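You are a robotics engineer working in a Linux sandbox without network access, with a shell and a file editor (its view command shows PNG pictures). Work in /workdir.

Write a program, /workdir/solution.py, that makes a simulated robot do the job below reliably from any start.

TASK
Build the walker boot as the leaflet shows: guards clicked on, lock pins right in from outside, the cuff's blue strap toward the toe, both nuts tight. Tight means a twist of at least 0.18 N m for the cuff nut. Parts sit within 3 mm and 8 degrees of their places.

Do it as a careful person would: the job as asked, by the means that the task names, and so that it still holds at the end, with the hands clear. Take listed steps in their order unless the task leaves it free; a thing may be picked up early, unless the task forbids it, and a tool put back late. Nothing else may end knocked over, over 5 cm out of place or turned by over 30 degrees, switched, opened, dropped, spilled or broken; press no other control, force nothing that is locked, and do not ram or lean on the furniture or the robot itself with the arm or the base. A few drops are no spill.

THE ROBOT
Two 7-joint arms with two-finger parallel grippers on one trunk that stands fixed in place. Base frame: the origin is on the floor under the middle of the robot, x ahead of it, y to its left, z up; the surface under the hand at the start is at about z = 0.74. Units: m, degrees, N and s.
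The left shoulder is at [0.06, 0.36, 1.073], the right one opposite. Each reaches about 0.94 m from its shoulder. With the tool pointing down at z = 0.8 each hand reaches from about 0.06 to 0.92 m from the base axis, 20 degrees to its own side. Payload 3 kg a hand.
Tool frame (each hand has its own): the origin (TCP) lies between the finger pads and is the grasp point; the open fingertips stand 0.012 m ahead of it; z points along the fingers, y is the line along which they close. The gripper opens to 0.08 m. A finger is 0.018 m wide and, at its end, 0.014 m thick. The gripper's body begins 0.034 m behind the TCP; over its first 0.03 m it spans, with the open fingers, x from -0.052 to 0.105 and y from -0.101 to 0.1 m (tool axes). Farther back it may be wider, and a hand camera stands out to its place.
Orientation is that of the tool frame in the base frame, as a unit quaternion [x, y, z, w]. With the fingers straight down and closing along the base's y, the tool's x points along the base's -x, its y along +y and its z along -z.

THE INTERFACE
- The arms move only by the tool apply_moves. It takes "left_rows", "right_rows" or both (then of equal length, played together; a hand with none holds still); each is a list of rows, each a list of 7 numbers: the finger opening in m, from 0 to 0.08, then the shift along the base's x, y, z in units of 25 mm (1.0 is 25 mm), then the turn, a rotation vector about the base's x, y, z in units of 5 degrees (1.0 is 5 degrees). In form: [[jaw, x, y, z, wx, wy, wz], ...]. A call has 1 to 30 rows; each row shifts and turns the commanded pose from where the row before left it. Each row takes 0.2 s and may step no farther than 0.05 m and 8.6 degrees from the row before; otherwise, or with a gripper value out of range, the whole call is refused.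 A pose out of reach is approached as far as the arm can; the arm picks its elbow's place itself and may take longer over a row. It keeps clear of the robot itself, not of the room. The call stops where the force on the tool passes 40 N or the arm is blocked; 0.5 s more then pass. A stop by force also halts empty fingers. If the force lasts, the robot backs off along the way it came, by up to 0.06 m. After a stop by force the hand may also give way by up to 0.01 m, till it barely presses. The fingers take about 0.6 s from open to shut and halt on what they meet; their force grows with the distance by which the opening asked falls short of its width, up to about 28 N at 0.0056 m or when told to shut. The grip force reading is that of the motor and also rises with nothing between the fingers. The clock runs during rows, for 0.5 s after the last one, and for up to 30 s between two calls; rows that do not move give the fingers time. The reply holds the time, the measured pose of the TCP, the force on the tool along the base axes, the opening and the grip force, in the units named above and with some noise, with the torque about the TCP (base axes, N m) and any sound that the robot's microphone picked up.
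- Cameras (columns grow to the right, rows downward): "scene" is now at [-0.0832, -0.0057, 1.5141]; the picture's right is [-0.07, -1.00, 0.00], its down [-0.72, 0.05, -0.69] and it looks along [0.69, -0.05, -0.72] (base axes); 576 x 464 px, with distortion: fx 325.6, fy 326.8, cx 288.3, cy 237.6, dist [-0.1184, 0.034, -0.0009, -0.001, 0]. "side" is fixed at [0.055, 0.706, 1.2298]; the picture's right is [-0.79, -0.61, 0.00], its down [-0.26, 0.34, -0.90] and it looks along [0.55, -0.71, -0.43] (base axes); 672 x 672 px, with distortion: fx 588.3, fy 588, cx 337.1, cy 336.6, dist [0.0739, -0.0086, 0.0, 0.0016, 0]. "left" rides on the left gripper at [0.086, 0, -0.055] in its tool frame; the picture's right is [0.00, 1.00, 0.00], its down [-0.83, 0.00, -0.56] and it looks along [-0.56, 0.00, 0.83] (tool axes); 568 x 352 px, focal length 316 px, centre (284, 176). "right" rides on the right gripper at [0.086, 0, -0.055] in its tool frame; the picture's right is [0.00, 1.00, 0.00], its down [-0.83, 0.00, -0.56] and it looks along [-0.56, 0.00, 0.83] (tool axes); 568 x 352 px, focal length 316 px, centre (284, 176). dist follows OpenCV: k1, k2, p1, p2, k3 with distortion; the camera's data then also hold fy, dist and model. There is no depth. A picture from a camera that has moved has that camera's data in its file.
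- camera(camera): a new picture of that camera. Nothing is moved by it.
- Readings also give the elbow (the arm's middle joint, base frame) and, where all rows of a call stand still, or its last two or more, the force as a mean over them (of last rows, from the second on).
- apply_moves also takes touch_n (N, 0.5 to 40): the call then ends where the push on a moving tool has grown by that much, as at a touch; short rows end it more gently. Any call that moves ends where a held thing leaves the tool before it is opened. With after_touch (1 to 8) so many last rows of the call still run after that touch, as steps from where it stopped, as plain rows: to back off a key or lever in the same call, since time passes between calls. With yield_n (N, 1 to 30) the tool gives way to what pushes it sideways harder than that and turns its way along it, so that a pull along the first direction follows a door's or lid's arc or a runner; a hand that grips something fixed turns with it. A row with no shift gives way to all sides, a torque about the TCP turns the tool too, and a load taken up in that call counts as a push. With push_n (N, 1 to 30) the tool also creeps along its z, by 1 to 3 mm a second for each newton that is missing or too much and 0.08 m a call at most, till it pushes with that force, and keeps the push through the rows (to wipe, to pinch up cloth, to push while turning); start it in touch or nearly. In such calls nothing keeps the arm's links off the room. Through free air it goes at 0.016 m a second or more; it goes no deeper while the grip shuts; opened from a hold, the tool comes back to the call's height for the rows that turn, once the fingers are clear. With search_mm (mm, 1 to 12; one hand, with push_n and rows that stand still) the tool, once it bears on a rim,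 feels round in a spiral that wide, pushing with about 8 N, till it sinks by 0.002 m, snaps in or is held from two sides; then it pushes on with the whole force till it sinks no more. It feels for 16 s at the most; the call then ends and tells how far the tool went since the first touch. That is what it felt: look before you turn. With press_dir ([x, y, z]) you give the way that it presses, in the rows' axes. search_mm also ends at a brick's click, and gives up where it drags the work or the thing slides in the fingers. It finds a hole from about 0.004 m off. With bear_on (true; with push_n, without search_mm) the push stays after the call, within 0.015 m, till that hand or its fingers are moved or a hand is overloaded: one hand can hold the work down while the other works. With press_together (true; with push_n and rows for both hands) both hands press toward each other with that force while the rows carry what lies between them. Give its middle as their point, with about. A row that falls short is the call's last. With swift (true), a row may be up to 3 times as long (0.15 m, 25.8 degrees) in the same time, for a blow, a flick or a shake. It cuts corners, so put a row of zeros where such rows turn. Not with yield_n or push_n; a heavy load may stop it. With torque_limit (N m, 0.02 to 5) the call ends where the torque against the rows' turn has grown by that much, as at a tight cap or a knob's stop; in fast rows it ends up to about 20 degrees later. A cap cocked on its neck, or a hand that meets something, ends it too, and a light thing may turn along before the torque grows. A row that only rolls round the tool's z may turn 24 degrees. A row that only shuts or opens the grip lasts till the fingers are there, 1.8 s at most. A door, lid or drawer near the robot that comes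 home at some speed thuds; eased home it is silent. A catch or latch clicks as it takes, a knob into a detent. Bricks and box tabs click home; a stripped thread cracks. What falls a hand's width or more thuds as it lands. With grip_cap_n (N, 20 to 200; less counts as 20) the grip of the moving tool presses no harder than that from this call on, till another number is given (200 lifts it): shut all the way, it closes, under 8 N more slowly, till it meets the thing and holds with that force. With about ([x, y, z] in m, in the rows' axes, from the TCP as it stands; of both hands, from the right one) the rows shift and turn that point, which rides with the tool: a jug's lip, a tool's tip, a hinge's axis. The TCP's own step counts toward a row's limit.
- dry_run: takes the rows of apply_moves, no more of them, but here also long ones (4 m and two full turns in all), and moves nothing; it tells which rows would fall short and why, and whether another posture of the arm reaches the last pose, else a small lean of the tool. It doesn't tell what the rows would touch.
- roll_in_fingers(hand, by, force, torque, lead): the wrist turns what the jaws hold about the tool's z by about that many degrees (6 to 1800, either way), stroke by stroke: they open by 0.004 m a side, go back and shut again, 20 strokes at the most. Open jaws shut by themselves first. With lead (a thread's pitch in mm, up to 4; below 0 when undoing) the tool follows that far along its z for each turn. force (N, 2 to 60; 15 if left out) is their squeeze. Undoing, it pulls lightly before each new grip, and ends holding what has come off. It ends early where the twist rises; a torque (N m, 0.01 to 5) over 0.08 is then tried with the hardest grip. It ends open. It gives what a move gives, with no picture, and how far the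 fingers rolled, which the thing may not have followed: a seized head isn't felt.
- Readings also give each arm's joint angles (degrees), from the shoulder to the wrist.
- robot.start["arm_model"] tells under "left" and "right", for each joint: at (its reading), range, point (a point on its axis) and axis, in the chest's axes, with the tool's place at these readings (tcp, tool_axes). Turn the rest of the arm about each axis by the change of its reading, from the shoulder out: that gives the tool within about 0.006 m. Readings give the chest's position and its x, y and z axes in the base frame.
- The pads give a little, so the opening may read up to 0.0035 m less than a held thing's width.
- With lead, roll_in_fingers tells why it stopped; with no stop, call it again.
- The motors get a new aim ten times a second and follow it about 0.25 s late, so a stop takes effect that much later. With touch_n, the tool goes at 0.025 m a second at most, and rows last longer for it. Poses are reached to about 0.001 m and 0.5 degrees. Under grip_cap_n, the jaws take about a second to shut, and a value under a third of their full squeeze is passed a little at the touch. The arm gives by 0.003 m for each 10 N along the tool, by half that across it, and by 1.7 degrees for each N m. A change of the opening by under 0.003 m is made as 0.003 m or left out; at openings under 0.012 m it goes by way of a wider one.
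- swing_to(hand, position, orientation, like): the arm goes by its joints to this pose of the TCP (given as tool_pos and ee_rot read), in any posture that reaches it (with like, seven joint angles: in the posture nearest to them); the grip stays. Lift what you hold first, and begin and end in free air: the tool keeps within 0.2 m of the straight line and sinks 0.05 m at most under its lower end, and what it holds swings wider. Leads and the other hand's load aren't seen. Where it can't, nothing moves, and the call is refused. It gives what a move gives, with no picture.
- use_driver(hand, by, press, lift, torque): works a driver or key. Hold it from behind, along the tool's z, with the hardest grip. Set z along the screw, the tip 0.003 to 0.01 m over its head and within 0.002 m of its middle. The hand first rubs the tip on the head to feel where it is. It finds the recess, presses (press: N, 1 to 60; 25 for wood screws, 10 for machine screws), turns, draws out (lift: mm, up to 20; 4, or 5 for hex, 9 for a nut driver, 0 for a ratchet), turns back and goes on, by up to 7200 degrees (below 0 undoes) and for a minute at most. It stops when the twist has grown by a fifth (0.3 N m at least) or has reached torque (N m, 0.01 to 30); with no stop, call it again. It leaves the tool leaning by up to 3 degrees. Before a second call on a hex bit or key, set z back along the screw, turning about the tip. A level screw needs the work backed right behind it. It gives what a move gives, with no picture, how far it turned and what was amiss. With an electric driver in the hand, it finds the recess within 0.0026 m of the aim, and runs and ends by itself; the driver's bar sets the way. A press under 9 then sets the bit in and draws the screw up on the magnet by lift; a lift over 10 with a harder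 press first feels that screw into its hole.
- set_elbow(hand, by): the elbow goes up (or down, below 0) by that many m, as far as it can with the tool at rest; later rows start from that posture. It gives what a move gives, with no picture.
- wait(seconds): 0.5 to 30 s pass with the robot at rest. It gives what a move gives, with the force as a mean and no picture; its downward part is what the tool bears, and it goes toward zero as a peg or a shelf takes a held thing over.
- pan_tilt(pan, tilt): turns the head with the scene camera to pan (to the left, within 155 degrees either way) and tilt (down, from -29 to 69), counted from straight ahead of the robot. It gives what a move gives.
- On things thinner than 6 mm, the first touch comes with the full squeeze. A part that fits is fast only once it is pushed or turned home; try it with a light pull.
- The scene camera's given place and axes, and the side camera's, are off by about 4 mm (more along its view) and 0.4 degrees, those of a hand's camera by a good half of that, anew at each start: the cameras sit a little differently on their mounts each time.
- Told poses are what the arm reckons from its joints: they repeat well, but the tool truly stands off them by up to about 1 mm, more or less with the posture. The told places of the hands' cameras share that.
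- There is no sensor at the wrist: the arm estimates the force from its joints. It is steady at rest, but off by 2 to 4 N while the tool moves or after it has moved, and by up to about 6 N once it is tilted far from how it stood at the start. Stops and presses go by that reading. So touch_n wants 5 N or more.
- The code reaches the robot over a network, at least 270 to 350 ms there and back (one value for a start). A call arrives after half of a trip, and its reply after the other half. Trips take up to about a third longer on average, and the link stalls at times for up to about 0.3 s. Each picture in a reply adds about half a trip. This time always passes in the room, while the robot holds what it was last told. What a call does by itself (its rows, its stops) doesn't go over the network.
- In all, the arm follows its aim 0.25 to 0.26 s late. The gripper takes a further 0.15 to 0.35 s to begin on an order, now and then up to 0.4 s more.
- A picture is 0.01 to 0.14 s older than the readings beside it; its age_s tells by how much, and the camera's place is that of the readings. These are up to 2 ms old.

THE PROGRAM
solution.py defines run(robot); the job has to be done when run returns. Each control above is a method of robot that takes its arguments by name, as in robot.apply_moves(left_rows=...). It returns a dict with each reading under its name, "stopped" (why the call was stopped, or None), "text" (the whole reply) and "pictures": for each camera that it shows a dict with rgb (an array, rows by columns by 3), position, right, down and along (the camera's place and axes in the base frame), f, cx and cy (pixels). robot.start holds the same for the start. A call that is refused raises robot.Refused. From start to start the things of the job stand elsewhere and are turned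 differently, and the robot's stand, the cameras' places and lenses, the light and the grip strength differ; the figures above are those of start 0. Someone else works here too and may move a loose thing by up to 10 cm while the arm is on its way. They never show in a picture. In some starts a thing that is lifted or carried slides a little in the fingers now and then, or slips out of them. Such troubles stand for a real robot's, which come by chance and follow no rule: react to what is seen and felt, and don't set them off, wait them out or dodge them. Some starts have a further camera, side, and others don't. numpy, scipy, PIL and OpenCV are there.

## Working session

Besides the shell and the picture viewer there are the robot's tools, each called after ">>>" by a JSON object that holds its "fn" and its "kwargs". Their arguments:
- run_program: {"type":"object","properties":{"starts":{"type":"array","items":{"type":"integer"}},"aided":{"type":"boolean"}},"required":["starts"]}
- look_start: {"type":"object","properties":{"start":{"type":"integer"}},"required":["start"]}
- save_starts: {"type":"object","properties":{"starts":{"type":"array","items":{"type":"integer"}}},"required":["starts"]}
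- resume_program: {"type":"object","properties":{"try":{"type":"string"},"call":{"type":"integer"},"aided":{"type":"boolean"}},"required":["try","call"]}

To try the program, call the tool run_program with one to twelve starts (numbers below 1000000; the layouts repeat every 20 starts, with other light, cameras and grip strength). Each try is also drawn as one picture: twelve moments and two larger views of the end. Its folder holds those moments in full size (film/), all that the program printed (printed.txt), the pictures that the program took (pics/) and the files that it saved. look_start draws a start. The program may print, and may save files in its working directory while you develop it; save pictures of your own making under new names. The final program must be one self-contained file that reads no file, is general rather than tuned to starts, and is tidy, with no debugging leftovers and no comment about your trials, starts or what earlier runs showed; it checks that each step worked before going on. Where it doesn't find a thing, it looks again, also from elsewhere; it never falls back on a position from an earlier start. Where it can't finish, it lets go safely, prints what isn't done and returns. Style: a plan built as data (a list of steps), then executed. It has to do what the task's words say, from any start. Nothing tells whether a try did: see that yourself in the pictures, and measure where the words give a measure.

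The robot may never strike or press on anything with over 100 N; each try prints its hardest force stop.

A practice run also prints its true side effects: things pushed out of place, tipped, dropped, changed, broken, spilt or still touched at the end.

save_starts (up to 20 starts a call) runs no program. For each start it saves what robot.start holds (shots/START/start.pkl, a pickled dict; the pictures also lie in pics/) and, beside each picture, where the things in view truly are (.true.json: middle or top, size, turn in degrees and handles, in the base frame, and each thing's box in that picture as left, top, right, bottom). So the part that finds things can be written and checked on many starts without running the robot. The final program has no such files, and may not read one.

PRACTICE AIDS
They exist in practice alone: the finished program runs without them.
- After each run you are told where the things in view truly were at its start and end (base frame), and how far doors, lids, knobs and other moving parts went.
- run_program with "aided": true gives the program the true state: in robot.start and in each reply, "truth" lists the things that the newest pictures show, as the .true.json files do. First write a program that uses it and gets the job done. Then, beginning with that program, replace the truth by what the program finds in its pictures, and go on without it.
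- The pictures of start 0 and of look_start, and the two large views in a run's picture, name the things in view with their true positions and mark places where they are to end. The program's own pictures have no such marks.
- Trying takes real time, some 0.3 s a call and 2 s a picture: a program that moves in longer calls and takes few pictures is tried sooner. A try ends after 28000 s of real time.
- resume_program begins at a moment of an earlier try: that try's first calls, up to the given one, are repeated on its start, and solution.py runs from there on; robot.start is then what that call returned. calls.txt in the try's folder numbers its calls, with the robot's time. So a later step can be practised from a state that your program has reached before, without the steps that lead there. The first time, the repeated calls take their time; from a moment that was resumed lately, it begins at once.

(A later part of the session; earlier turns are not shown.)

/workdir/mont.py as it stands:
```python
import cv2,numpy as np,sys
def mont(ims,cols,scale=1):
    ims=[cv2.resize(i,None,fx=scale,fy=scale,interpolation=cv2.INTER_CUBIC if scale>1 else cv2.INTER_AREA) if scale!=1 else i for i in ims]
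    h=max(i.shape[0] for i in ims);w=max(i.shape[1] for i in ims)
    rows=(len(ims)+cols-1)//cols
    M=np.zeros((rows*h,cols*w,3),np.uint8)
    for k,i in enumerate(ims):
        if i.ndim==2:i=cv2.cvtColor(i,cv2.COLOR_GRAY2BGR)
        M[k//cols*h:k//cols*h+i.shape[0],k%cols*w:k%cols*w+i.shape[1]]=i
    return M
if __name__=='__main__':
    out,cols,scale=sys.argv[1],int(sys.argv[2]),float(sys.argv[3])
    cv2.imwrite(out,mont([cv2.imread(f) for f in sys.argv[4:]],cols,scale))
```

View /workdir/v/a.png

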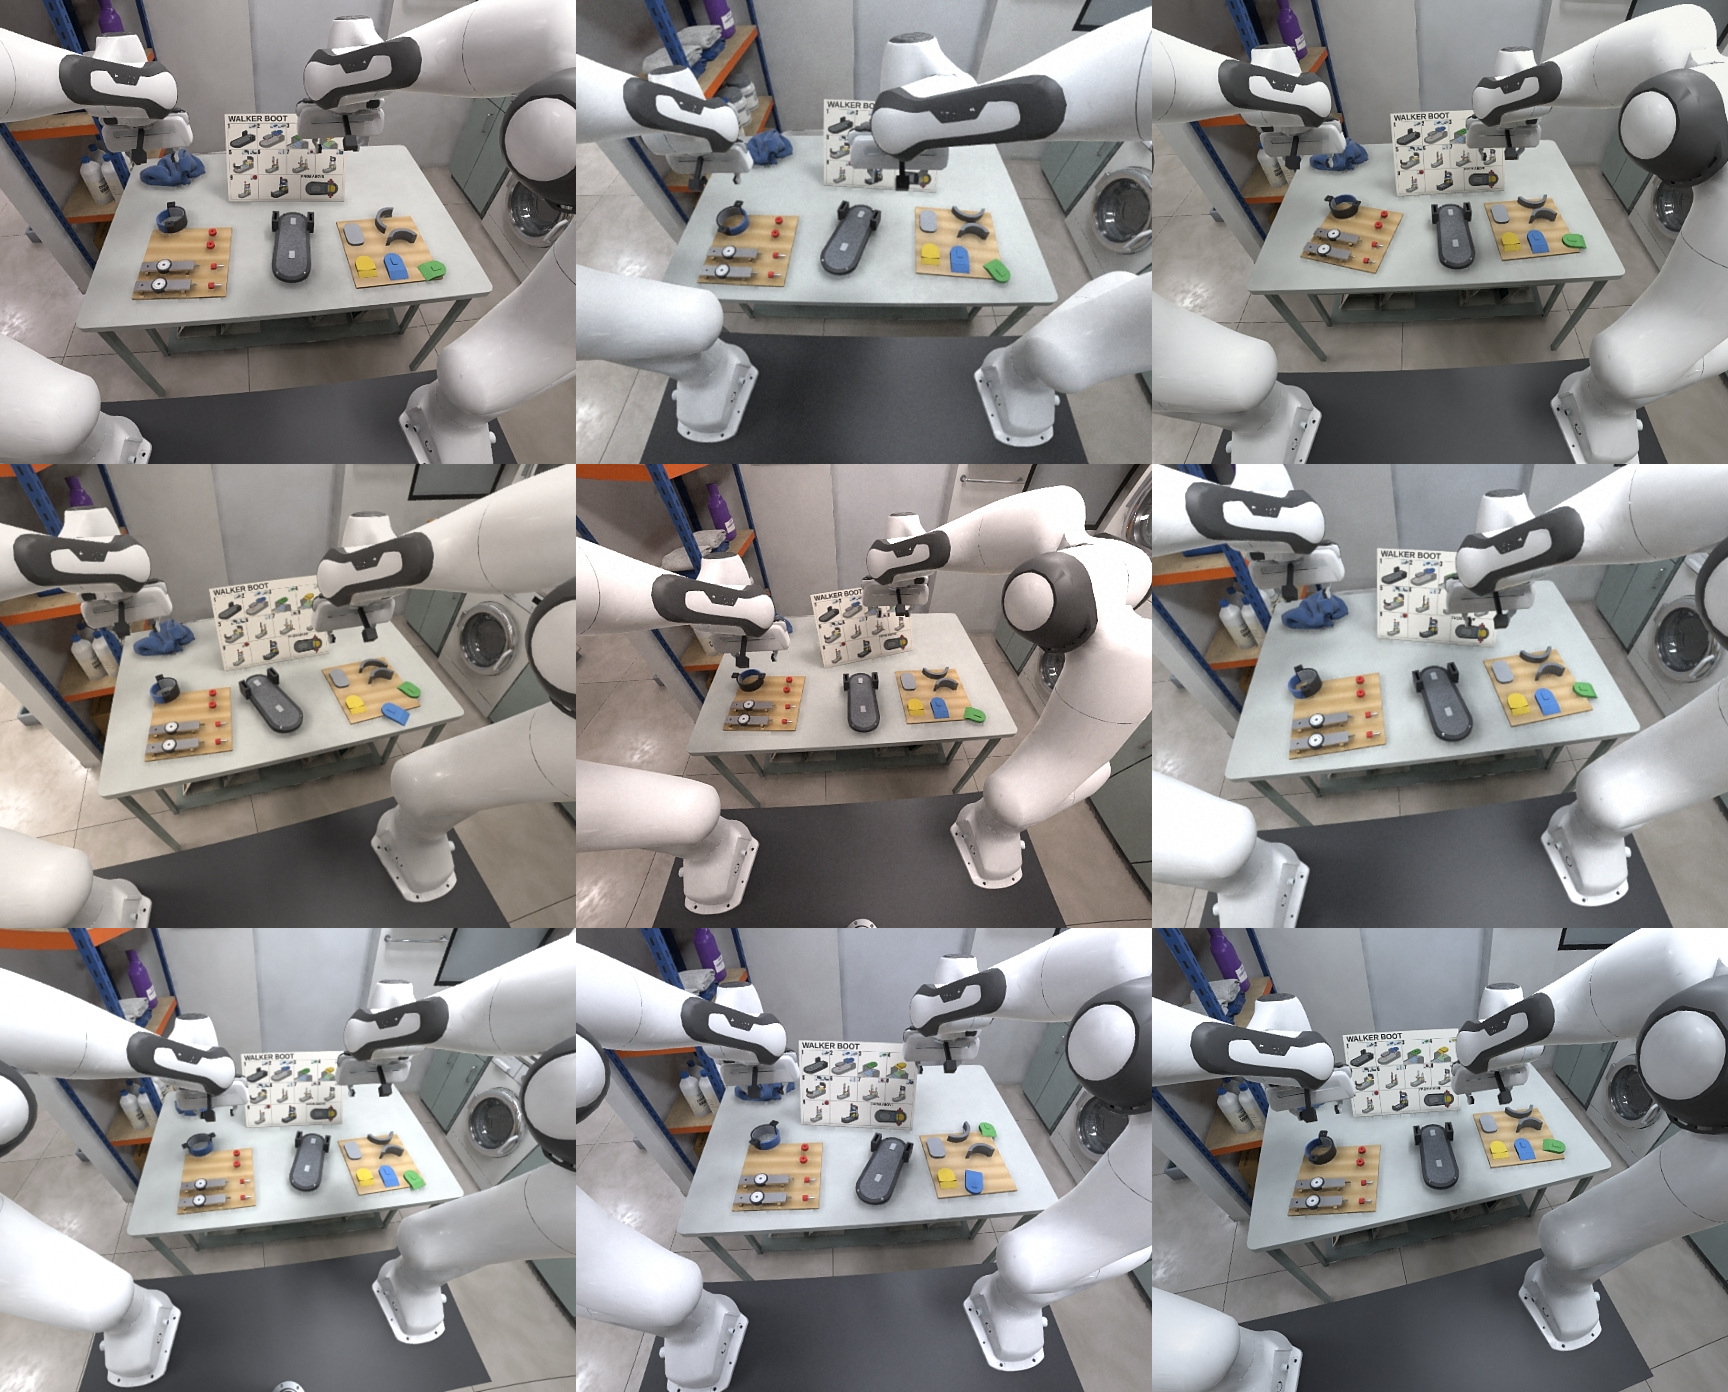

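```bash
cd /workdir; cat > tr2.py <<'E'
import json,sys,glob,pickle
import numpy as np
def truth(s):
    T={}
    for c in ['scene','left','right','side']:
        try: d=json.load(open(f'shots/{s}/pics/000_{c}.true.json'))
        except Exception as e: continue
        for t in d['things']:
            T[(t['name'],tuple(t['centre']))]=t
    return sorted(T.values(),key=lambda t:(t['name'],t['centre']))
if __name__=='__main__':
    A={}
    for s in range(20):
        for t in truth(s): A.setdefault(t['name'],[]).append((s,t))
    for n,l in A.items():
        print(n, set(tuple(t['size']) for s,t in l))
        print('  '+' | '.join(f"{s}:{t['centre'][0]:.2f},{t['centre'][1]:.2f},{t['centre'][2]:.3f} y{t['yaw']:.0f} t{t['tilt']}" for s,t in l))
    for s in range(20):
        d=pickle.load(open(f'shots/{s}/start.pkl','rb'))
        print(s,list(d['pictures']),d['left_tool_pos'],d['right_tool_pos'],d['chest position'],d['chest axes'][0],d['head pan, tilt'],d['pictures']['left']['f'],d['pictures']['left']['rgb'].shape,d['pictures']['scene']['f'],d['pictures']['scene']['rgb'].shape)
E
python3 tr2.py
```

```text
boot left board {(0.268, 0.27, 0.02)}
  0:0.60,0.27,0.750 y-96 t0 | 1:0.57,0.24,0.750 y-93 t0 | 2:0.44,0.37,0.750 y-91 t0 | 3:0.62,0.26,0.750 y-107 t0 | 4:0.57,0.15,0.750 y-96 t0 | 5:0.57,0.32,0.750 y-94 t0 | 6:0.49,0.22,0.750 y-86 t0 | 7:0.51,0.18,0.750 y-89 t0 | 8:0.51,0.23,0.750 y-92 t0 | 9:0.56,0.15,0.750 y-101 t0 | 10:0.54,0.37,0.750 y-87 t0 | 11:0.46,0.22,0.750 y-102 t0 | 12:0.54,0.10,0.750 y-99 t0 | 13:0.61,0.37,0.750 y-104 t0 | 15:0.64,0.31,0.750 y-97 t0 | 16:0.60,0.34,0.750 y-81 t0 | 17:0.59,0.15,0.750 y-92 t0 | 18:0.51,0.26,0.750 y-92 t0 | 19:0.53,0.32,0.750 y-93 t0
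boot right board {(0.268, 0.27, 0.008)}
  0:0.62,-0.40,0.744 y-88 t0 | 1:0.55,-0.39,0.744 y-89 t0 | 2:0.48,-0.29,0.744 y-95 t0 | 3:0.63,-0.35,0.744 y-86 t0 | 4:0.56,-0.48,0.744 y-88 t0 | 6:0.52,-0.40,0.744 y-85 t0 | 7:0.51,-0.45,0.744 y-88 t0 | 8:0.52,-0.40,0.744 y-88 t0 | 9:0.58,-0.49,0.744 y-96 t0 | 12:0.55,-0.48,0.744 y-89 t0 | 13:0.61,-0.29,0.744 y-90 t0 | 14:0.47,-0.34,0.744 y-90 t0 | 15:0.67,-0.30,0.744 y-83 t0 | 16:0.63,-0.29,0.744 y-86 t0 | 17:0.62,-0.42,0.744 y-80 t0 | 19:0.56,-0.34,0.744 y-90 t0
boot sole {(0.134, 0.282, 0.066)}
  0:0.63,-0.06,0.773 y-75 t0 | 1:0.59,-0.09,0.773 y-98 t0 | 2:0.47,0.05,0.773 y-110 t0 | 3:0.59,-0.08,0.773 y-88 t0 | 4:0.57,-0.13,0.773 y-70 t0 | 5:0.54,-0.05,0.773 y-90 t0 | 6:0.48,-0.09,0.773 y-80 t0 | 7:0.54,-0.17,0.773 y-110 t0 | 8:0.50,-0.11,0.773 y-117 t0 | 9:0.56,-0.18,0.773 y-96 t0 | 10:0.52,0.04,0.773 y-90 t0 | 11:0.44,-0.12,0.773 y-107 t0 | 12:0.54,-0.18,0.773 y-100 t0 | 13:0.62,0.07,0.773 y-73 t0 | 14:0.47,-0.08,0.773 y-89 t0 | 15:0.66,-0.01,0.773 y-72 t0 | 16:0.59,0.04,0.773 y-87 t0 | 17:0.58,-0.15,0.773 y-84 t0 | 18:0.49,-0.06,0.773 y-75 t0 | 19:0.58,-0.04,0.773 y-114 t0
boot upright {(0.016, 0.046, 0.178)}
  0:0.50,0.32,0.764 y-33 t90 | 0:0.57,0.31,0.764 y-33 t90 | 1:0.47,0.28,0.764 y-29 t90 | 1:0.53,0.28,0.764 y-29 t90 | 2:0.34,0.41,0.764 y-34 t90 | 2:0.41,0.41,0.764 y-34 t90 | 3:0.54,0.33,0.764 y-50 t90 | 3:0.60,0.31,0.764 y-50 t90 | 4:0.47,0.19,0.764 y-37 t90 | 4:0.54,0.19,0.764 y-37 t90 | 5:0.47,0.36,0.764 y-37 t90 | 5:0.54,0.36,0.764 y-37 t90 | 6:0.39,0.25,0.764 y-31 t90 | 6:0.46,0.26,0.764 y-31 t90 | 7:0.40,0.21,0.764 y-25 t90 | 7:0.47,0.21,0.764 y-25 t90 | 8:0.41,0.27,0.764 y-30 t90 | 8:0.47,0.26,0.764 y-30 t90 | 9:0.46,0.21,0.764 y-43 t90 | 9:0.53,0.20,0.764 y-43 t90 | 10:0.44,0.40,0.764 y-28 t90 | 10:0.51,0.40,0.764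 y-28 t90 | 11:0.36,0.28,0.764 y-47 t90 | 11:0.43,0.26,0.764 y-47 t90 | 12:0.44,0.16,0.764 y-45 t90 | 12:0.51,0.15,0.764 y-45 t90 | 13:0.52,0.43,0.764 y-51 t90 | 13:0.58,0.41,0.764 y-51 t90 | 14:0.34,0.33,0.764 y-28 t90 | 14:0.41,0.33,0.764 y-28 t90 | 15:0.54,0.36,0.764 y-43 t90 | 15:0.60,0.35,0.764 y-43 t90 | 16:0.49,0.35,0.764 y-28 t90 | 16:0.56,0.37,0.764 y-28 t90 | 17:0.49,0.20,0.764 y-31 t90 | 17:0.56,0.19,0.764 y-31 t90 | 18:0.40,0.30,0.764 y-36 t90 | 18:0.47,0.30,0.764 y-36 t90 | 19:0.43,0.36,0.764 y-37 t90 | 19:0.49,0.36,0.764 y-37 t90
calf cuff {(0.138, 0.1, 0.045)}
  0:0.68,0.31,0.770 y-96 t0 | 1:0.73,0.30,0.768 y-173 t6 | 2:0.53,0.45,0.770 y-11 t0 | 3:0.75,0.31,0.770 y72 t0 | 4:0.71,0.23,0.769 y-164 t8 | 5:0.67,0.40,0.770 y84 t0 | 6:0.60,0.33,0.770 y-158 t9 | 7:0.67,0.25,0.768 y-64 t6 | 8:0.67,0.29,0.768 y-29 t7 | 9:0.67,0.20,0.770 y163 t0 | 10:0.67,0.42,0.770 y176 t0 | 11:0.61,0.28,0.771 y-109 t10 | 12:0.65,0.18,0.770 y19 t0 | 13:0.73,0.44,0.770 y-108 t0 | 14:0.54,0.37,0.770 y18 t0 | 15:0.77,0.37,0.770 y-23 t0 | 16:0.72,0.44,0.770 y81 t0 | 17:0.74,0.20,0.769 y-12 t8 | 18:0.60,0.35,0.770 y-14 t0 | 19:0.62,0.41,0.770 y139 t0
cuff nut {(0.026, 0.026, 0.019)}
  0:0.64,0.19,0.757 y174 t0 | 0:0.69,0.18,0.757 y174 t0 | 1:0.61,0.16,0.757 y177 t0 | 1:0.66,0.16,0.757 y177 t0 | 2:0.48,0.30,0.757 y179 t0 | 2:0.54,0.29,0.757 y179 t0 | 3:0.65,0.18,0.757 y163 t0 | 3:0.70,0.16,0.757 y163 t0 | 4:0.61,0.07,0.757 y174 t0 | 4:0.66,0.06,0.757 y174 t0 | 5:0.61,0.24,0.757 y176 t0 | 5:0.67,0.24,0.757 y176 t0 | 6:0.54,0.15,0.757 y-176 t0 | 6:0.60,0.15,0.757 y-176 t0 | 7:0.55,0.10,0.757 y-179 t0 | 7:0.61,0.10,0.757 y-179 t0 | 8:0.55,0.15,0.757 y178 t0 | 8:0.61,0.15,0.757 y178 t0 | 9:0.58,0.07,0.757 y169 t0 | 9:0.64,0.06,0.757 y169 t0 | 10:0.59,0.29,0.757 y-177 t0 | 10:0.65,0.30,0.757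 y-177 t0 | 11:0.49,0.14,0.757 y168 t0 | 11:0.54,0.13,0.757 y168 t0 | 12:0.57,0.02,0.757 y171 t0 | 12:0.62,0.01,0.757 y171 t0 | 13:0.64,0.28,0.757 y166 t0 | 13:0.69,0.27,0.757 y166 t0 | 14:0.50,0.22,0.757 y-177 t0 | 14:0.55,0.23,0.757 y-177 t0 | 15:0.67,0.23,0.757 y173 t0 | 15:0.73,0.22,0.757 y173 t0 | 16:0.66,0.27,0.757 y-171 t0 | 16:0.71,0.28,0.757 y-171 t0 | 17:0.63,0.08,0.757 y178 t0 | 17:0.69,0.08,0.757 y178 t0 | 18:0.55,0.19,0.757 y178 t0 | 18:0.60,0.19,0.757 y178 t0 | 19:0.57,0.24,0.757 y177 t0 | 19:0.62,0.24,0.757 y177 t0
forefoot cushion {(0.056, 0.092, 0.011)}
  0:0.68,-0.31,0.753 y-88 t0 | 1:0.62,-0.29,0.753 y-89 t0 | 2:0.55,-0.20,0.753 y-95 t0 | 3:0.69,-0.25,0.753 y-86 t0 | 4:0.62,-0.39,0.753 y-88 t0 | 5:0.63,-0.24,0.753 y-89 t0 | 6:0.58,-0.30,0.753 y-85 t0 | 7:0.57,-0.35,0.753 y-88 t0 | 8:0.58,-0.31,0.753 y-88 t0 | 9:0.66,-0.41,0.753 y-96 t0 | 10:0.62,-0.20,0.753 y-84 t0 | 11:0.55,-0.30,0.753 y-89 t0 | 12:0.65,-0.42,0.753 y76 t0 | 13:0.68,-0.20,0.753 y-90 t0 | 14:0.53,-0.25,0.753 y-90 t0 | 15:0.72,-0.20,0.753 y-83 t0 | 16:0.69,-0.20,0.753 y-86 t0 | 17:0.73,-0.35,0.753 y-79 t0 | 18:0.57,-0.26,0.753 y-89 t0 | 19:0.63,-0.25,0.753 y-90 t0
heel guard {(0.097, 0.034, 0.04)}
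  0:0.65,-0.45,0.768 y-88 t0 | 1:0.58,-0.43,0.768 y-89 t0 | 2:0.50,-0.34,0.768 y-95 t0 | 3:0.66,-0.39,0.768 y-86 t0 | 4:0.59,-0.53,0.768 y-88 t0 | 5:0.59,-0.39,0.768 y-89 t0 | 6:0.55,-0.44,0.768 y-85 t0 | 7:0.54,-0.49,0.768 y-88 t0 | 8:0.54,-0.45,0.768 y-88 t0 | 9:0.60,-0.54,0.768 y-96 t0 | 10:0.59,-0.34,0.768 y-84 t0 | 11:0.51,-0.44,0.768 y-89 t0 | 12:0.58,-0.53,0.768 y-89 t0 | 13:0.64,-0.34,0.768 y-90 t0 | 14:0.49,-0.39,0.768 y-90 t0 | 15:0.68,-0.33,0.768 y106 t0 | 16:0.66,-0.34,0.768 y-86 t0 | 17:0.66,-0.47,0.768 y-80 t0 | 18:0.54,-0.40,0.768 y-89 t0 | 19:0.58,-0.40,0.768 y-66 t0
lock pin {(0.038, 0.018, 0.018)}
  0:0.48,0.18,0.757 y-96 t0 | 0:0.55,0.17,0.757 y-96 t0 | 1:0.46,0.14,0.757 y-93 t0 | 1:0.53,0.14,0.757 y-93 t0 | 2:0.34,0.27,0.757 y-91 t0 | 2:0.40,0.27,0.757 y-91 t0 | 3:0.49,0.19,0.757 y-107 t0 | 3:0.56,0.17,0.757 y-107 t0 | 4:0.46,0.06,0.757 y-96 t0 | 4:0.52,0.05,0.757 y-96 t0 | 5:0.46,0.22,0.757 y-94 t0 | 5:0.53,0.22,0.757 y-94 t0 | 6:0.40,0.11,0.757 y-86 t0 | 6:0.46,0.12,0.757 y-86 t0 | 7:0.40,0.07,0.757 y-89 t0 | 7:0.47,0.07,0.757 y-89 t0 | 8:0.40,0.13,0.757 y-92 t0 | 8:0.47,0.12,0.757 y-92 t0 | 9:0.43,0.07,0.757 y-101 t0 | 9:0.50,0.06,0.757 y-101 t0 | 10:0.45,0.26,0.757 y-87 t0 | 10:0.51,0.26,0.757 y-87 t0 | 11:0.33,0.14,0.757 y-102 t0 | 11:0.40,0.13,0.757 y-102 t0 | 12:0.42,0.02,0.757 y-99 t0 | 12:0.48,0.01,0.757 y-99 t0 | 13:0.48,0.29,0.757 y-104 t0 | 13:0.55,0.27,0.757 y-104 t0 | 14:0.35,0.19,0.757 y-87 t0 | 14:0.42,0.19,0.757 y-87 t0 | 15:0.52,0.22,0.757 y-97 t0 | 15:0.59,0.21,0.757 y-97 t0 | 16:0.52,0.22,0.757 y-81 t0 | 16:0.58,0.23,0.757 y-81 t0 | 17:0.48,0.06,0.757 y-92 t0 | 17:0.55,0.05,0.757 y-92 t0 | 18:0.40,0.16,0.757 y-92 t0 | 18:0.47,0.16,0.757 y-92 t0 | 19:0.42,0.22,0.757 y-93 t0 | 19:0.49,0.22,0.757 y-93 t0
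long heel wedge {(0.056, 0.094, 0.015)}
  0:0.52,-0.41,0.755 y-106 t0 | 1:0.48,-0.39,0.755 y-89 t0 | 2:0.40,-0.28,0.755 y-95 t0 | 3:0.55,-0.35,0.755 y-86 t0 | 4:0.42,-0.51,0.755 y-47 t8 | 5:0.49,-0.34,0.755 y-89 t0 | 6:0.45,-0.40,0.755 y-85 t0 | 7:0.43,-0.45,0.755 y-88 t0 | 8:0.42,-0.40,0.755 y73 t0 | 9:0.51,-0.48,0.755 y-96 t0 | 10:0.48,-0.31,0.755 y-84 t0 | 11:0.41,-0.40,0.755 y-89 t0 | 12:0.44,-0.47,0.755 y99 t0 | 13:0.54,-0.29,0.755 y-90 t0 | 14:0.36,-0.35,0.755 y98 t0 | 15:0.59,-0.31,0.755 y-83 t0 | 16:0.55,-0.30,0.755 y-86 t0 | 17:0.55,-0.44,0.755 y-80 t0 | 18:0.42,-0.38,0.755 y81 t0 | 19:0.44,-0.34,0.755 y68 t0
middle heel wedge {(0.056, 0.079, 0.015)}
  0:0.53,-0.51,0.755 y53 t0 | 1:0.45,-0.50,0.755 y-169 t0 | 2:0.36,-0.40,0.755 y118 t0 | 3:0.55,-0.48,0.755 y-6 t0 | 4:0.51,-0.62,0.755 y112 t0 | 5:0.45,-0.47,0.755 y152 t0 | 6:0.47,-0.54,0.754 y-4 t9 | 7:0.40,-0.54,0.755 y-73 t0 | 8:0.66,-0.53,0.754 y-97 t10 | 9:0.49,-0.59,0.755 y149 t0 | 10:0.44,-0.44,0.754 y167 t12 | 11:0.43,-0.54,0.754 y45 t9 | 12:0.42,-0.63,0.754 y179 t9 | 13:0.52,-0.39,0.755 y130 t0 | 14:0.42,-0.47,0.755 y95 t0 | 15:0.61,-0.40,0.755 y-83 t0 | 16:0.55,-0.39,0.755 y11 t0 | 17:0.48,-0.58,0.747 y-141 t0 | 18:0.44,-0.49,0.755 y-58 t10 | 19:0.43,-0.45,0.755 y-82 t0
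short heel wedge {(0.056, 0.074, 0.011)}
  0:0.55,-0.31,0.753 y-88 t0 | 1:0.48,-0.30,0.753 y-89 t0 | 2:0.42,-0.20,0.753 y-95 t0 | 3:0.56,-0.26,0.753 y-86 t0 | 4:0.49,-0.40,0.753 y-88 t0 | 5:0.50,-0.25,0.753 y-89 t0 | 6:0.45,-0.31,0.753 y-85 t0 | 7:0.44,-0.36,0.753 y-88 t0 | 8:0.45,-0.31,0.753 y-88 t0 | 9:0.53,-0.40,0.753 y-96 t0 | 10:0.48,-0.22,0.753 y-84 t0 | 11:0.41,-0.30,0.753 y-89 t0 | 12:0.49,-0.39,0.753 y-89 t0 | 13:0.55,-0.20,0.753 y-90 t0 | 14:0.40,-0.26,0.753 y-90 t0 | 15:0.59,-0.22,0.753 y-83 t0 | 16:0.55,-0.21,0.753 y-86 t0 | 17:0.54,-0.35,0.753 y-80 t0 | 18:0.44,-0.26,0.753 y-89 t0 | 19:0.50,-0.26,0.753 y-90 t0
toe guard {(0.113, 0.046, 0.026)}
  0:0.72,-0.45,0.761 y-88 t0 | 1:0.67,-0.41,0.761 y149 t0 | 2:0.58,-0.35,0.761 y-95 t0 | 3:0.74,-0.39,0.761 y-86 t0 | 4:0.65,-0.53,0.761 y86 t0 | 5:0.67,-0.37,0.761 y-89 t0 | 6:0.63,-0.43,0.761 y-85 t0 | 7:0.61,-0.49,0.761 y-88 t0 | 8:0.63,-0.42,0.761 y-51 t0 | 9:0.68,-0.55,0.761 y-96 t0 | 10:0.67,-0.34,0.761 y-84 t0 | 11:0.58,-0.40,0.761 y74 t0 | 12:0.66,-0.53,0.761 y-89 t0 | 13:0.72,-0.34,0.761 y-90 t0 | 14:0.58,-0.37,0.761 y128 t0 | 15:0.77,-0.34,0.761 y-83 t0 | 16:0.73,-0.30,0.761 y104 t0 | 17:0.73,-0.45,0.761 y-80 t0 | 18:0.61,-0.40,0.761 y-89 t0 | 19:0.67,-0.39,0.761 y-90 t0
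boot leaflet {(0.42, 0.193, 0.265)}
  5:0.89,-0.09,0.873 y-77 t0 | 11:0.76,-0.13,0.873 y-96 t0 | 14:0.76,-0.07,0.873 y-83 t0 | 18:0.85,-0.07,0.873 y-73 t0
0 ['scene', 'right', 'left', 'side'] [0.4747, 0.2131, 1.0956] [0.5413, -0.1811, 1.0467] [-0.0001, 0.0001, 1.073] [1.0, -0.0004, 0.0] [-4.1, 46.5] 315.7 (352, 568, 3) 325.6 (464, 576, 3)
1 ['scene', 'right', 'left', 'side'] [0.6287, 0.2504, 1.0705] [0.6019, -0.199, 1.0881] [0.0, -0.0002, 1.073] [1.0, -0.0004, 0.0] [-6.0, 46.6] 315.7 (352, 568, 3) 325.0 (464, 576, 3)
2 ['scene', 'right', 'left', 'side'] [0.4739, 0.3882, 0.9997] [0.406, -0.0613, 1.0691] [0.0001, -0.0, 1.0731] [1.0, 0.0, 0.0] [0.6, 52.9] 315.7 (352, 568, 3) 297.4 (464, 576, 3)
3 ['scene', 'right', 'left', 'side'] [0.5913, 0.3044, 1.0579] [0.652, -0.2075, 1.0205] [0.0, 0.0, 1.0731] [1.0, -0.0004, 0.0] [-2.8, 48.3] 315.7 (352, 568, 3) 303.7 (464, 576, 3)
4 ['scene', 'right', 'left', 'side'] [0.6068, 0.2, 1.0858] [0.474, -0.321, 1.0619] [-0.0001, 0.0001, 1.0732] [1.0, -0.0004, 0.0] [-14.1, 48.9] 315.7 (352, 568, 3) 297.8 (464, 576, 3)
5 ['scene', 'right', 'left', 'side'] [0.4884, 0.2522, 1.0317] [0.6458, -0.1579, 1.0596] [0.0001, 0.0, 1.0732] [1.0, 0.0, 0.0] [-4.1, 50.3] 315.7 (352, 568, 3) 259.5 (464, 576, 3)
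6 ['scene', 'right', 'left', 'side'] [0.5936, 0.2228, 1.0804] [0.5093, -0.2033, 1.0258] [-0.0001, -0.0, 1.073] [1.0, 0.0, 0.0] [-7.2, 52.4] 315.7 (352, 568, 3) 320.0 (464, 576, 3)
7 ['scene', 'right', 'left', 'side'] [0.5467, 0.1267, 1.0093] [0.5111, -0.3173, 1.0746] [-0.0001, 0.0001, 1.0729] [1.0, -0.0004, 0.0] [-7.5, 50.7] 315.7 (352, 568, 3) 259.5 (464, 576, 3)
8 ['scene', 'right', 'left', 'side'] [0.5981, 0.2175, 1.0117] [0.6113, -0.2619, 1.0501] [-0.0001, -0.0001, 1.073] [1.0, 0.0, 0.0] [-4.0, 50.9] 315.7 (352, 568, 3) 292.9 (464, 576, 3)
9 ['scene', 'right', 'left', 'side'] [0.5448, 0.1269, 1.024] [0.5029, -0.311, 1.012] [0.0001, -0.0001, 1.0729] [1.0, -0.0004, 0.0] [-15.0, 51.0] 315.7 (352, 568, 3) 297.0 (464, 576, 3)
10 ['scene', 'right', 'left', 'side'] [0.5356, 0.4156, 1.01] [0.409, -0.0354, 1.0976] [0.0, 0.0, 1.073] [1.0, 0.0, 0.0] [-1.1, 50.2] 315.7 (352, 568, 3) 281.5 (464, 576, 3)
11 ['scene', 'right', 'left', 'side'] [0.5144, 0.2059, 1.0297] [0.5101, -0.1555, 1.0266] [0.0001, 0.0001, 1.073] [1.0, -0.0004, 0.0] [-10.5, 61.5] 315.7 (352, 568, 3) 337.5 (464, 576, 3)
12 ['scene', 'right', 'left', 'side'] [0.5698, 0.1129, 1.0853] [0.4328, -0.2967, 1.08] [0.0001, 0.0001, 1.0732] [1.0, -0.0004, 0.0] [-17.4, 51.8] 315.7 (352, 568, 3) 336.6 (464, 576, 3)
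13 ['scene', 'right', 'left', 'side'] [0.4936, 0.4017, 1.0049] [0.4791, -0.0753, 1.0311] [-0.0001, 0.0, 1.0731] [1.0, -0.0004, 0.0] [3.3, 46.5] 315.7 (352, 568, 3) 266.4 (464, 576, 3)
14 ['scene', 'right', 'left', 'side'] [0.531, 0.3425, 1.0909] [0.5839, -0.2113, 1.009] [0.0, -0.0001, 1.0731] [1.0, -0.0004, 0.0] [-1.1, 53.4] 315.7 (352, 568, 3) 314.6 (464, 576, 3)
15 ['scene', 'right', 'left', 'side'] [0.6109, 0.3171, 1.0167] [0.6683, -0.1436, 1.0818] [-0.0, 0.0001, 1.0731] [1.0, 0.0, 0.0] [3.8, 45.9] 315.7 (352, 568, 3) 281.6 (464, 576, 3)
16 ['scene', 'right', 'left', 'side'] [0.4526, 0.3283, 1.0201] [0.5644, -0.1609, 1.0741] [-0.0001, 0.0001, 1.073] [1.0, 0.0, 0.0] [5.0, 47.9] 315.7 (352, 568, 3) 248.2 (464, 576, 3)
17 ['scene', 'right', 'left', 'side'] [0.493, 0.1575, 1.0301] [0.5879, -0.336, 1.0377] [-0.0003, -0.0, 1.0731] [1.0, -0.0004, 0.0] [-12.5, 47.4] 315.7 (352, 568, 3) 275.8 (464, 576, 3)
18 ['scene', 'right', 'left', 'side'] [0.5392, 0.2321, 1.0913] [0.6526, -0.1953, 1.0683] [-0.0001, -0.0, 1.0731] [1.0, -0.0004, 0.0] [-5.8, 60.1] 315.7 (352, 568, 3) 337.5 (464, 576, 3)
19 ['scene', 'right', 'left', 'side'] [0.4517, 0.2864, 1.0749] [0.565, -0.1775, 1.0268] [0.0, -0.0001, 1.073] [1.0, -0.0004, 0.0] [0.7, 49.5] 315.7 (352, 568, 3) 332.0 (464, 576, 3)
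```

```bash
cd /workdir; cat > lib0.py <<'E'
import numpy as np, cv2, pickle, json, time
from scipy.spatial.transform import Rotation as Rot
np.set_printoptions(precision=4,suppress=True,linewidth=200)
DOWN=np.array([[-1.,0,0],[0,1,0],[0,0,-1]])
CAM_P=np.array([0.086,0,-0.055])
CAM_R=np.array([[0,1,0],[-0.8272,0,-0.5619],[-0.5619,0,0.8272]]).T  # cols: right, down, along in tool
def rz(a): return Rot.from_euler('z',a,degrees=True).as_matrix()
def rx(a): return Rot.from_euler('x',a,degrees=True).as_matrix()
def ry(a): return Rot.from_euler('y',a,degrees=True).as_matrix()
def unit(v): v=np.array(v,float); return v/np.linalg.norm(v)
class B:
    def __init__(s,robot):
        s.r=robot; s.last=robot.start; s.jaw={'left':robot.start['left_grip_width'],'right':robot.start['right_grip_width']}; s.n=0; s.shots=[]
        s.truth=robot.start.get('truth')
    def upd(s,r):
        if 'left_tool_pos' in r or 'right_tool_pos' in r: s.last={**s.last,**r}
        return r
    def pose(s,h): return np.array(s.last[h+'_tool_pos']),Rot.from_quat(s.last[h+'_ee_rot']).as_matrix()
    def rows(s,h,p,R=None,jaw=None,step=0.04,astep=7.5):
        p0,R0=s.pose(h)
        if R is None:R=R0
        if jaw is not None: s.jaw[h]=jaw
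        d=np.array(p)-p0; w=Rot.from_matrix(R@R0.T).as_rotvec(degrees=True)
        n=max(1,int(np.ceil(np.linalg.norm(d)/step)),int(np.ceil(np.linalg.norm(w)/astep)))
        return [[s.jaw[h],*(d/n/0.025),*(w/n/5)]]*n
    def move(s,h,p,R=None,jaw=None,step=0.04,astep=7.5,**kw):
        rows=s.rows(h,p,R,jaw,step,astep)
        for i in range(0,len(rows),30):
            r=s.upd(s.r.apply_moves(**{h+'_rows':[list(map(float,x)) for x in rows[i:i+30]]},**kw))
            if r['stopped']: print('STOP',r['stopped']); break
        return r
    def shot(s,cam,tag=''):
        r=s.r.camera(camera=cam); pic=r['pictures'][cam]
        s.shots.append(dict(tag=tag,cam=cam,pic=pic,truth=r.get('truth'),last={k:v for k,v in s.last.items() if k not in('pictures','text','arm_model')}))
        return r
    def save(s): pickle.dump(s.shots,open('shots.pkl','wb'))
    def campose(s,eye,target,downhint):
        a=unit(np.array(target)-eye); r=unit(np.cross(downhint,a)); d=np.cross(a,r)
        Rc=np.array([r,d,a]).T; R=Rc@CAM_R.T
        R=Rot.from_matrix(R).as_matrix()
        return np.array(eye)-R@CAM_P,R
E
cat > ex1.py <<'E'
def run(robot):
    b=B(robot)
    print(robot.start.keys())
    print(robot.start['truth'])
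    L=np.array([0.76,-0.07,0.873]); yaw=np.radians(-83)
    u=np.array([np.cos(yaw),np.sin(yaw),0]); n=np.array([np.sin(yaw),-np.cos(yaw),0])
    print(u,n)
    nn=unit(n*0.85+np.array([0,0,0.5]))
    first=True
    for du,dz,dist in [(0,0,0.33),(-0.12,0.05,0.22),(0.0,0.05,0.22),(0.12,0.05,0.22),(0.12,-0.04,0.22),(0,-0.04,0.22),(-0.12,-0.04,0.22)]:
        t=L+u*du+np.array([0,0,dz])-n*dz*0.55
        p,R=b.campose(t+nn*dist,t,np.array([0,0,1.]))
        r=b.move('right',p,R)
        if first: print(r['text']); print(r.keys(), r['pictures'].keys()); first=False
        print(p,b.pose('right')[0])
        r=b.shot('right')
    print(r['text'],r.keys())
    b.save()
E
cat lib0.py ex1.py > solution.py
```

```text
(no output)
```

>>> {"fn": "run_program", "kwargs": {"starts": [14], "aided": true}}

```text
start 14: the program ran to its end; ended at 14 s after 14 calls; force stops 0; side effects: none; picture: runs/002_start14/film.png
truly, at the start (base frame, m): boot sole middle [0.467, -0.083, 0.773], turned -89.0 degrees; long heel wedge middle [0.36, -0.349, 0.755], turned 98.0 degrees; middle heel wedge middle [0.419, -0.473, 0.755], turned 95.0 degrees; short heel wedge middle [0.398, -0.255, 0.753], turned -90.0 degrees; forefoot cushion middle [0.53, -0.253, 0.753], turned -90.0 degrees; calf cuff middle [0.535, 0.367, 0.77], turned 18.0 degrees; boot upright middle [0.343, 0.325, 0.764], turned -28.0 degrees; lock pin middle [0.35, 0.186, 0.757], turned -87.0 degrees; boot upright middle [0.411, 0.329, 0.764], turned -28.0 degrees; lock pin middle [0.418, 0.189, 0.757], turned -87.0 degrees; toe guard middle [0.581, -0.369, 0.761], turned 128.0 degrees; heel guard middle [0.491, -0.393, 0.768], turned -90.0 degrees; cuff nut middle [0.497, 0.222, 0.757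], turned -177.0 degrees; cuff nut middle [0.552, 0.225, 0.757], turned -177.0 degrees; boot leaflet middle [0.764, -0.07, 0.873], turned -83.0 degrees; boot right board middle [0.465, -0.345, 0.744], turned -90.0 degrees
truly, at the end (base frame, m): boot sole middle [0.467, -0.083, 0.773], turned -89.0 degrees; long heel wedge middle [0.36, -0.349, 0.755], turned 98.0 degrees; middle heel wedge middle [0.419, -0.473, 0.755], turned 95.0 degrees; short heel wedge middle [0.398, -0.255, 0.753], turned -90.0 degrees; forefoot cushion middle [0.53, -0.253, 0.753], turned -90.0 degrees; calf cuff middle [0.535, 0.367, 0.77], turned 18.0 degrees; boot upright middle [0.343, 0.325, 0.764], turned -28.0 degrees; lock pin middle [0.35, 0.186, 0.757], turned -87.0 degrees; boot upright middle [0.411, 0.329, 0.764], turned -28.0 degrees; lock pin middle [0.418, 0.189, 0.757], turned -87.0 degrees; toe guard middle [0.581, -0.369, 0.761], turned 128.0 degrees; heel guard middle [0.491, -0.393, 0.768], turned -90.0 degrees; cuff nut middle [0.497, 0.222, 0.757], turned -177.0 degrees; cuff nut middle [0.552, 0.225, 0.757], turned -177.0 degrees; boot leaflet middle [0.764, -0.07, 0.873], turned -83.0 degrees; boot left board middle [0.448, 0.295, 0.75], turned -87.0 degrees
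 'foot_top_z': [0.748, 0.774]}, {'name': 'heel guard', 'centre': [0.491, -0.393, 0.768], 'size': [0.097, 0.034, 0.04], 'yaw': -90.0, 'tilt': 0, 'foot_top_z': [0.748, 0.788]}, {'name': 'cuff nut', 'centre': [0.497, 0.222, 0.757], 'size': [0.026, 0.026, 0.019], 'yaw': -177.0, 'tilt': 0, 'foot_top_z': [0.748, 0.767]}, {'name': 'cuff nut', 'centre': [0.552, 0.225, 0.757], 'size': [0.026, 0.026, 0.019], 'yaw': -177.0, 'tilt': 0, 'foot_top_z': [0.748, 0.767]}, {'name': 'boot leaflet', 'centre': [0.764, -0.07, 0.873], 'size': [0.42, 0.193, 0.265], 'yaw': -83.0, 'tilt': 0, 'foot_top_z': [0.74, 1.005]}, {'name': 'boot right board', 'centre': [0.465, -0.345, 0.744], 'size': [0.268, 0.27, 0.008], 'yaw': -90.0, 'tilt': 0, 'foot_top_z': [0.74, 0.748]}]
[ 0.1219 -0.9925  0.    ] [-0.9925 -0.1219  0.    ]
time_s: 1.5
left_tool_pos: [0.531, 0.3423, 1.0909]
left_ee_rot: [0.001, 1.0, 0.0, 0.0]
left_force: [2.2, 1.1, 1.5]
left_wrist_torque: [-0.22, 0.16, -0.01]
left_grip_width: 0.08
left_finger_force: 0.0
left_joint angles: [0.9, -14.0, 1.2, 131.1, 0.4, 62.8, 1.7]
left_elbow: [0.0641, 0.3578, 1.4]
right_tool_pos: [0.5777, -0.0919, 1.0272]
right_ee_rot: [-0.057, 0.974, 0.013, 0.219]
right_force: [-1.0, 0.4, -0.6]
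right_wrist_torque: [-0.09, -0.15, -0.01]
right_grip_width: 0.08
right_finger_force: 0.0
right_joint angles: [16.8, 0.7, 10.8, 132.6, -22.2, 24.4, 39.3]
right_elbow: [0.137, -0.321, 1.388]
right joints allow a turn about the tool's z of: [80.0, -240.0]
chest position: [0.0, -0.0002, 1.0731]
chest axes: [[1.0, 0.0, -0.0001], [0.0, 1.0, 0.0001], [0.0001, -0.0001, 1.0]]
head pan, tilt: [-1.2, 53.4]
dict_keys(['stopped', 'text', 'time_s', 'left_tool_pos', 'left_ee_rot', 'left_force', 'left_wrist_torque', 'left_grip_width', 'left_finger_force', 'left_joint angles', 'left_elbow', 'right_tool_pos', 'right_ee_rot', 'right_force', 'right_wrist_torque', 'right_grip_width', 'right_finger_force', 'right_joint angles', 'right_elbow', "right joints allow a turn about the tool's z of", 'chest position', 'chest axes', 'head pan, tilt', 'truth', 'pictures']) dict_keys([])
[ 0.5782 -0.0923  1.0274] [ 0.5777 -0.0919  1.0272]
[0.685  0.0417 1.0217] [0.6858 0.0412 1.0212]
[ 0.6996 -0.0774  1.0217] [ 0.6997 -0.0773  1.022 ]
[ 0.7142 -0.1965  1.0217] [ 0.7144 -0.1965  1.0222]
[ 0.6651 -0.2026  0.9317] [ 0.6641 -0.2024  0.9318]
[ 0.6505 -0.0834  0.9317] [ 0.6507 -0.0831  0.9312]
[0.6358 0.0357 0.9317] [0.6364 0.0343 0.9317]
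taken dict_keys(['stopped', 'text', 'taken', 'truth', 'pictures'])
```

```bash
cd /workdir; ls runs/* runs/002_start14/pics; cat runs/002_start14/calls.txt; python3 - <<'E'
import glob,cv2
from mont import mont
fs=sorted(glob.glob('runs/002_start14/pics/*right.png'))
print(fs)
ims=[cv2.rotate(cv2.imread(f),cv2.ROTATE_180) for f in fs]
cv2.imwrite('v/a.png',mont(ims[-7:-6],1,3))
cv2.imwrite('v/b.png',mont(ims[-6:],2,1.7))
E
```

```text
runs/002_start14:
calls.txt
film
film.png
pics
printed.txt
shots.pkl
solution.py

runs/002_start14/pics:
000_left.json
000_left.png
000_right.json
000_right.png
000_scene.json
000_scene.png
000_side.json
000_side.png
002_right.json
002_right.png
004_right.json
004_right.png
007_right.json
007_right.png
009_right.json
009_right.png
011_right.json
011_right.png
014_right.json
014_right.png
016_right.json
016_right.png
1 1.5 s apply_moves
2 1.8 s camera
3 3.7 s apply_moves
4 4.0 s camera
5 5.5 s apply_moves
6 5.8 s camera
7 7.5 s apply_moves
8 7.8 s camera
9 9.3 s apply_moves
10 9.6 s camera
11 11.2 s apply_moves
12 11.4 s camera
13 13.7 s apply_moves
14 14.0 s camera
['runs/002_start14/pics/000_right.png', 'runs/002_start14/pics/002_right.png', 'runs/002_start14/pics/004_right.png', 'runs/002_start14/pics/007_right.png', 'runs/002_start14/pics/009_right.png', 'runs/002_start14/pics/011_right.png', 'runs/002_start14/pics/014_right.png', 'runs/002_start14/pics/016_right.png']
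```

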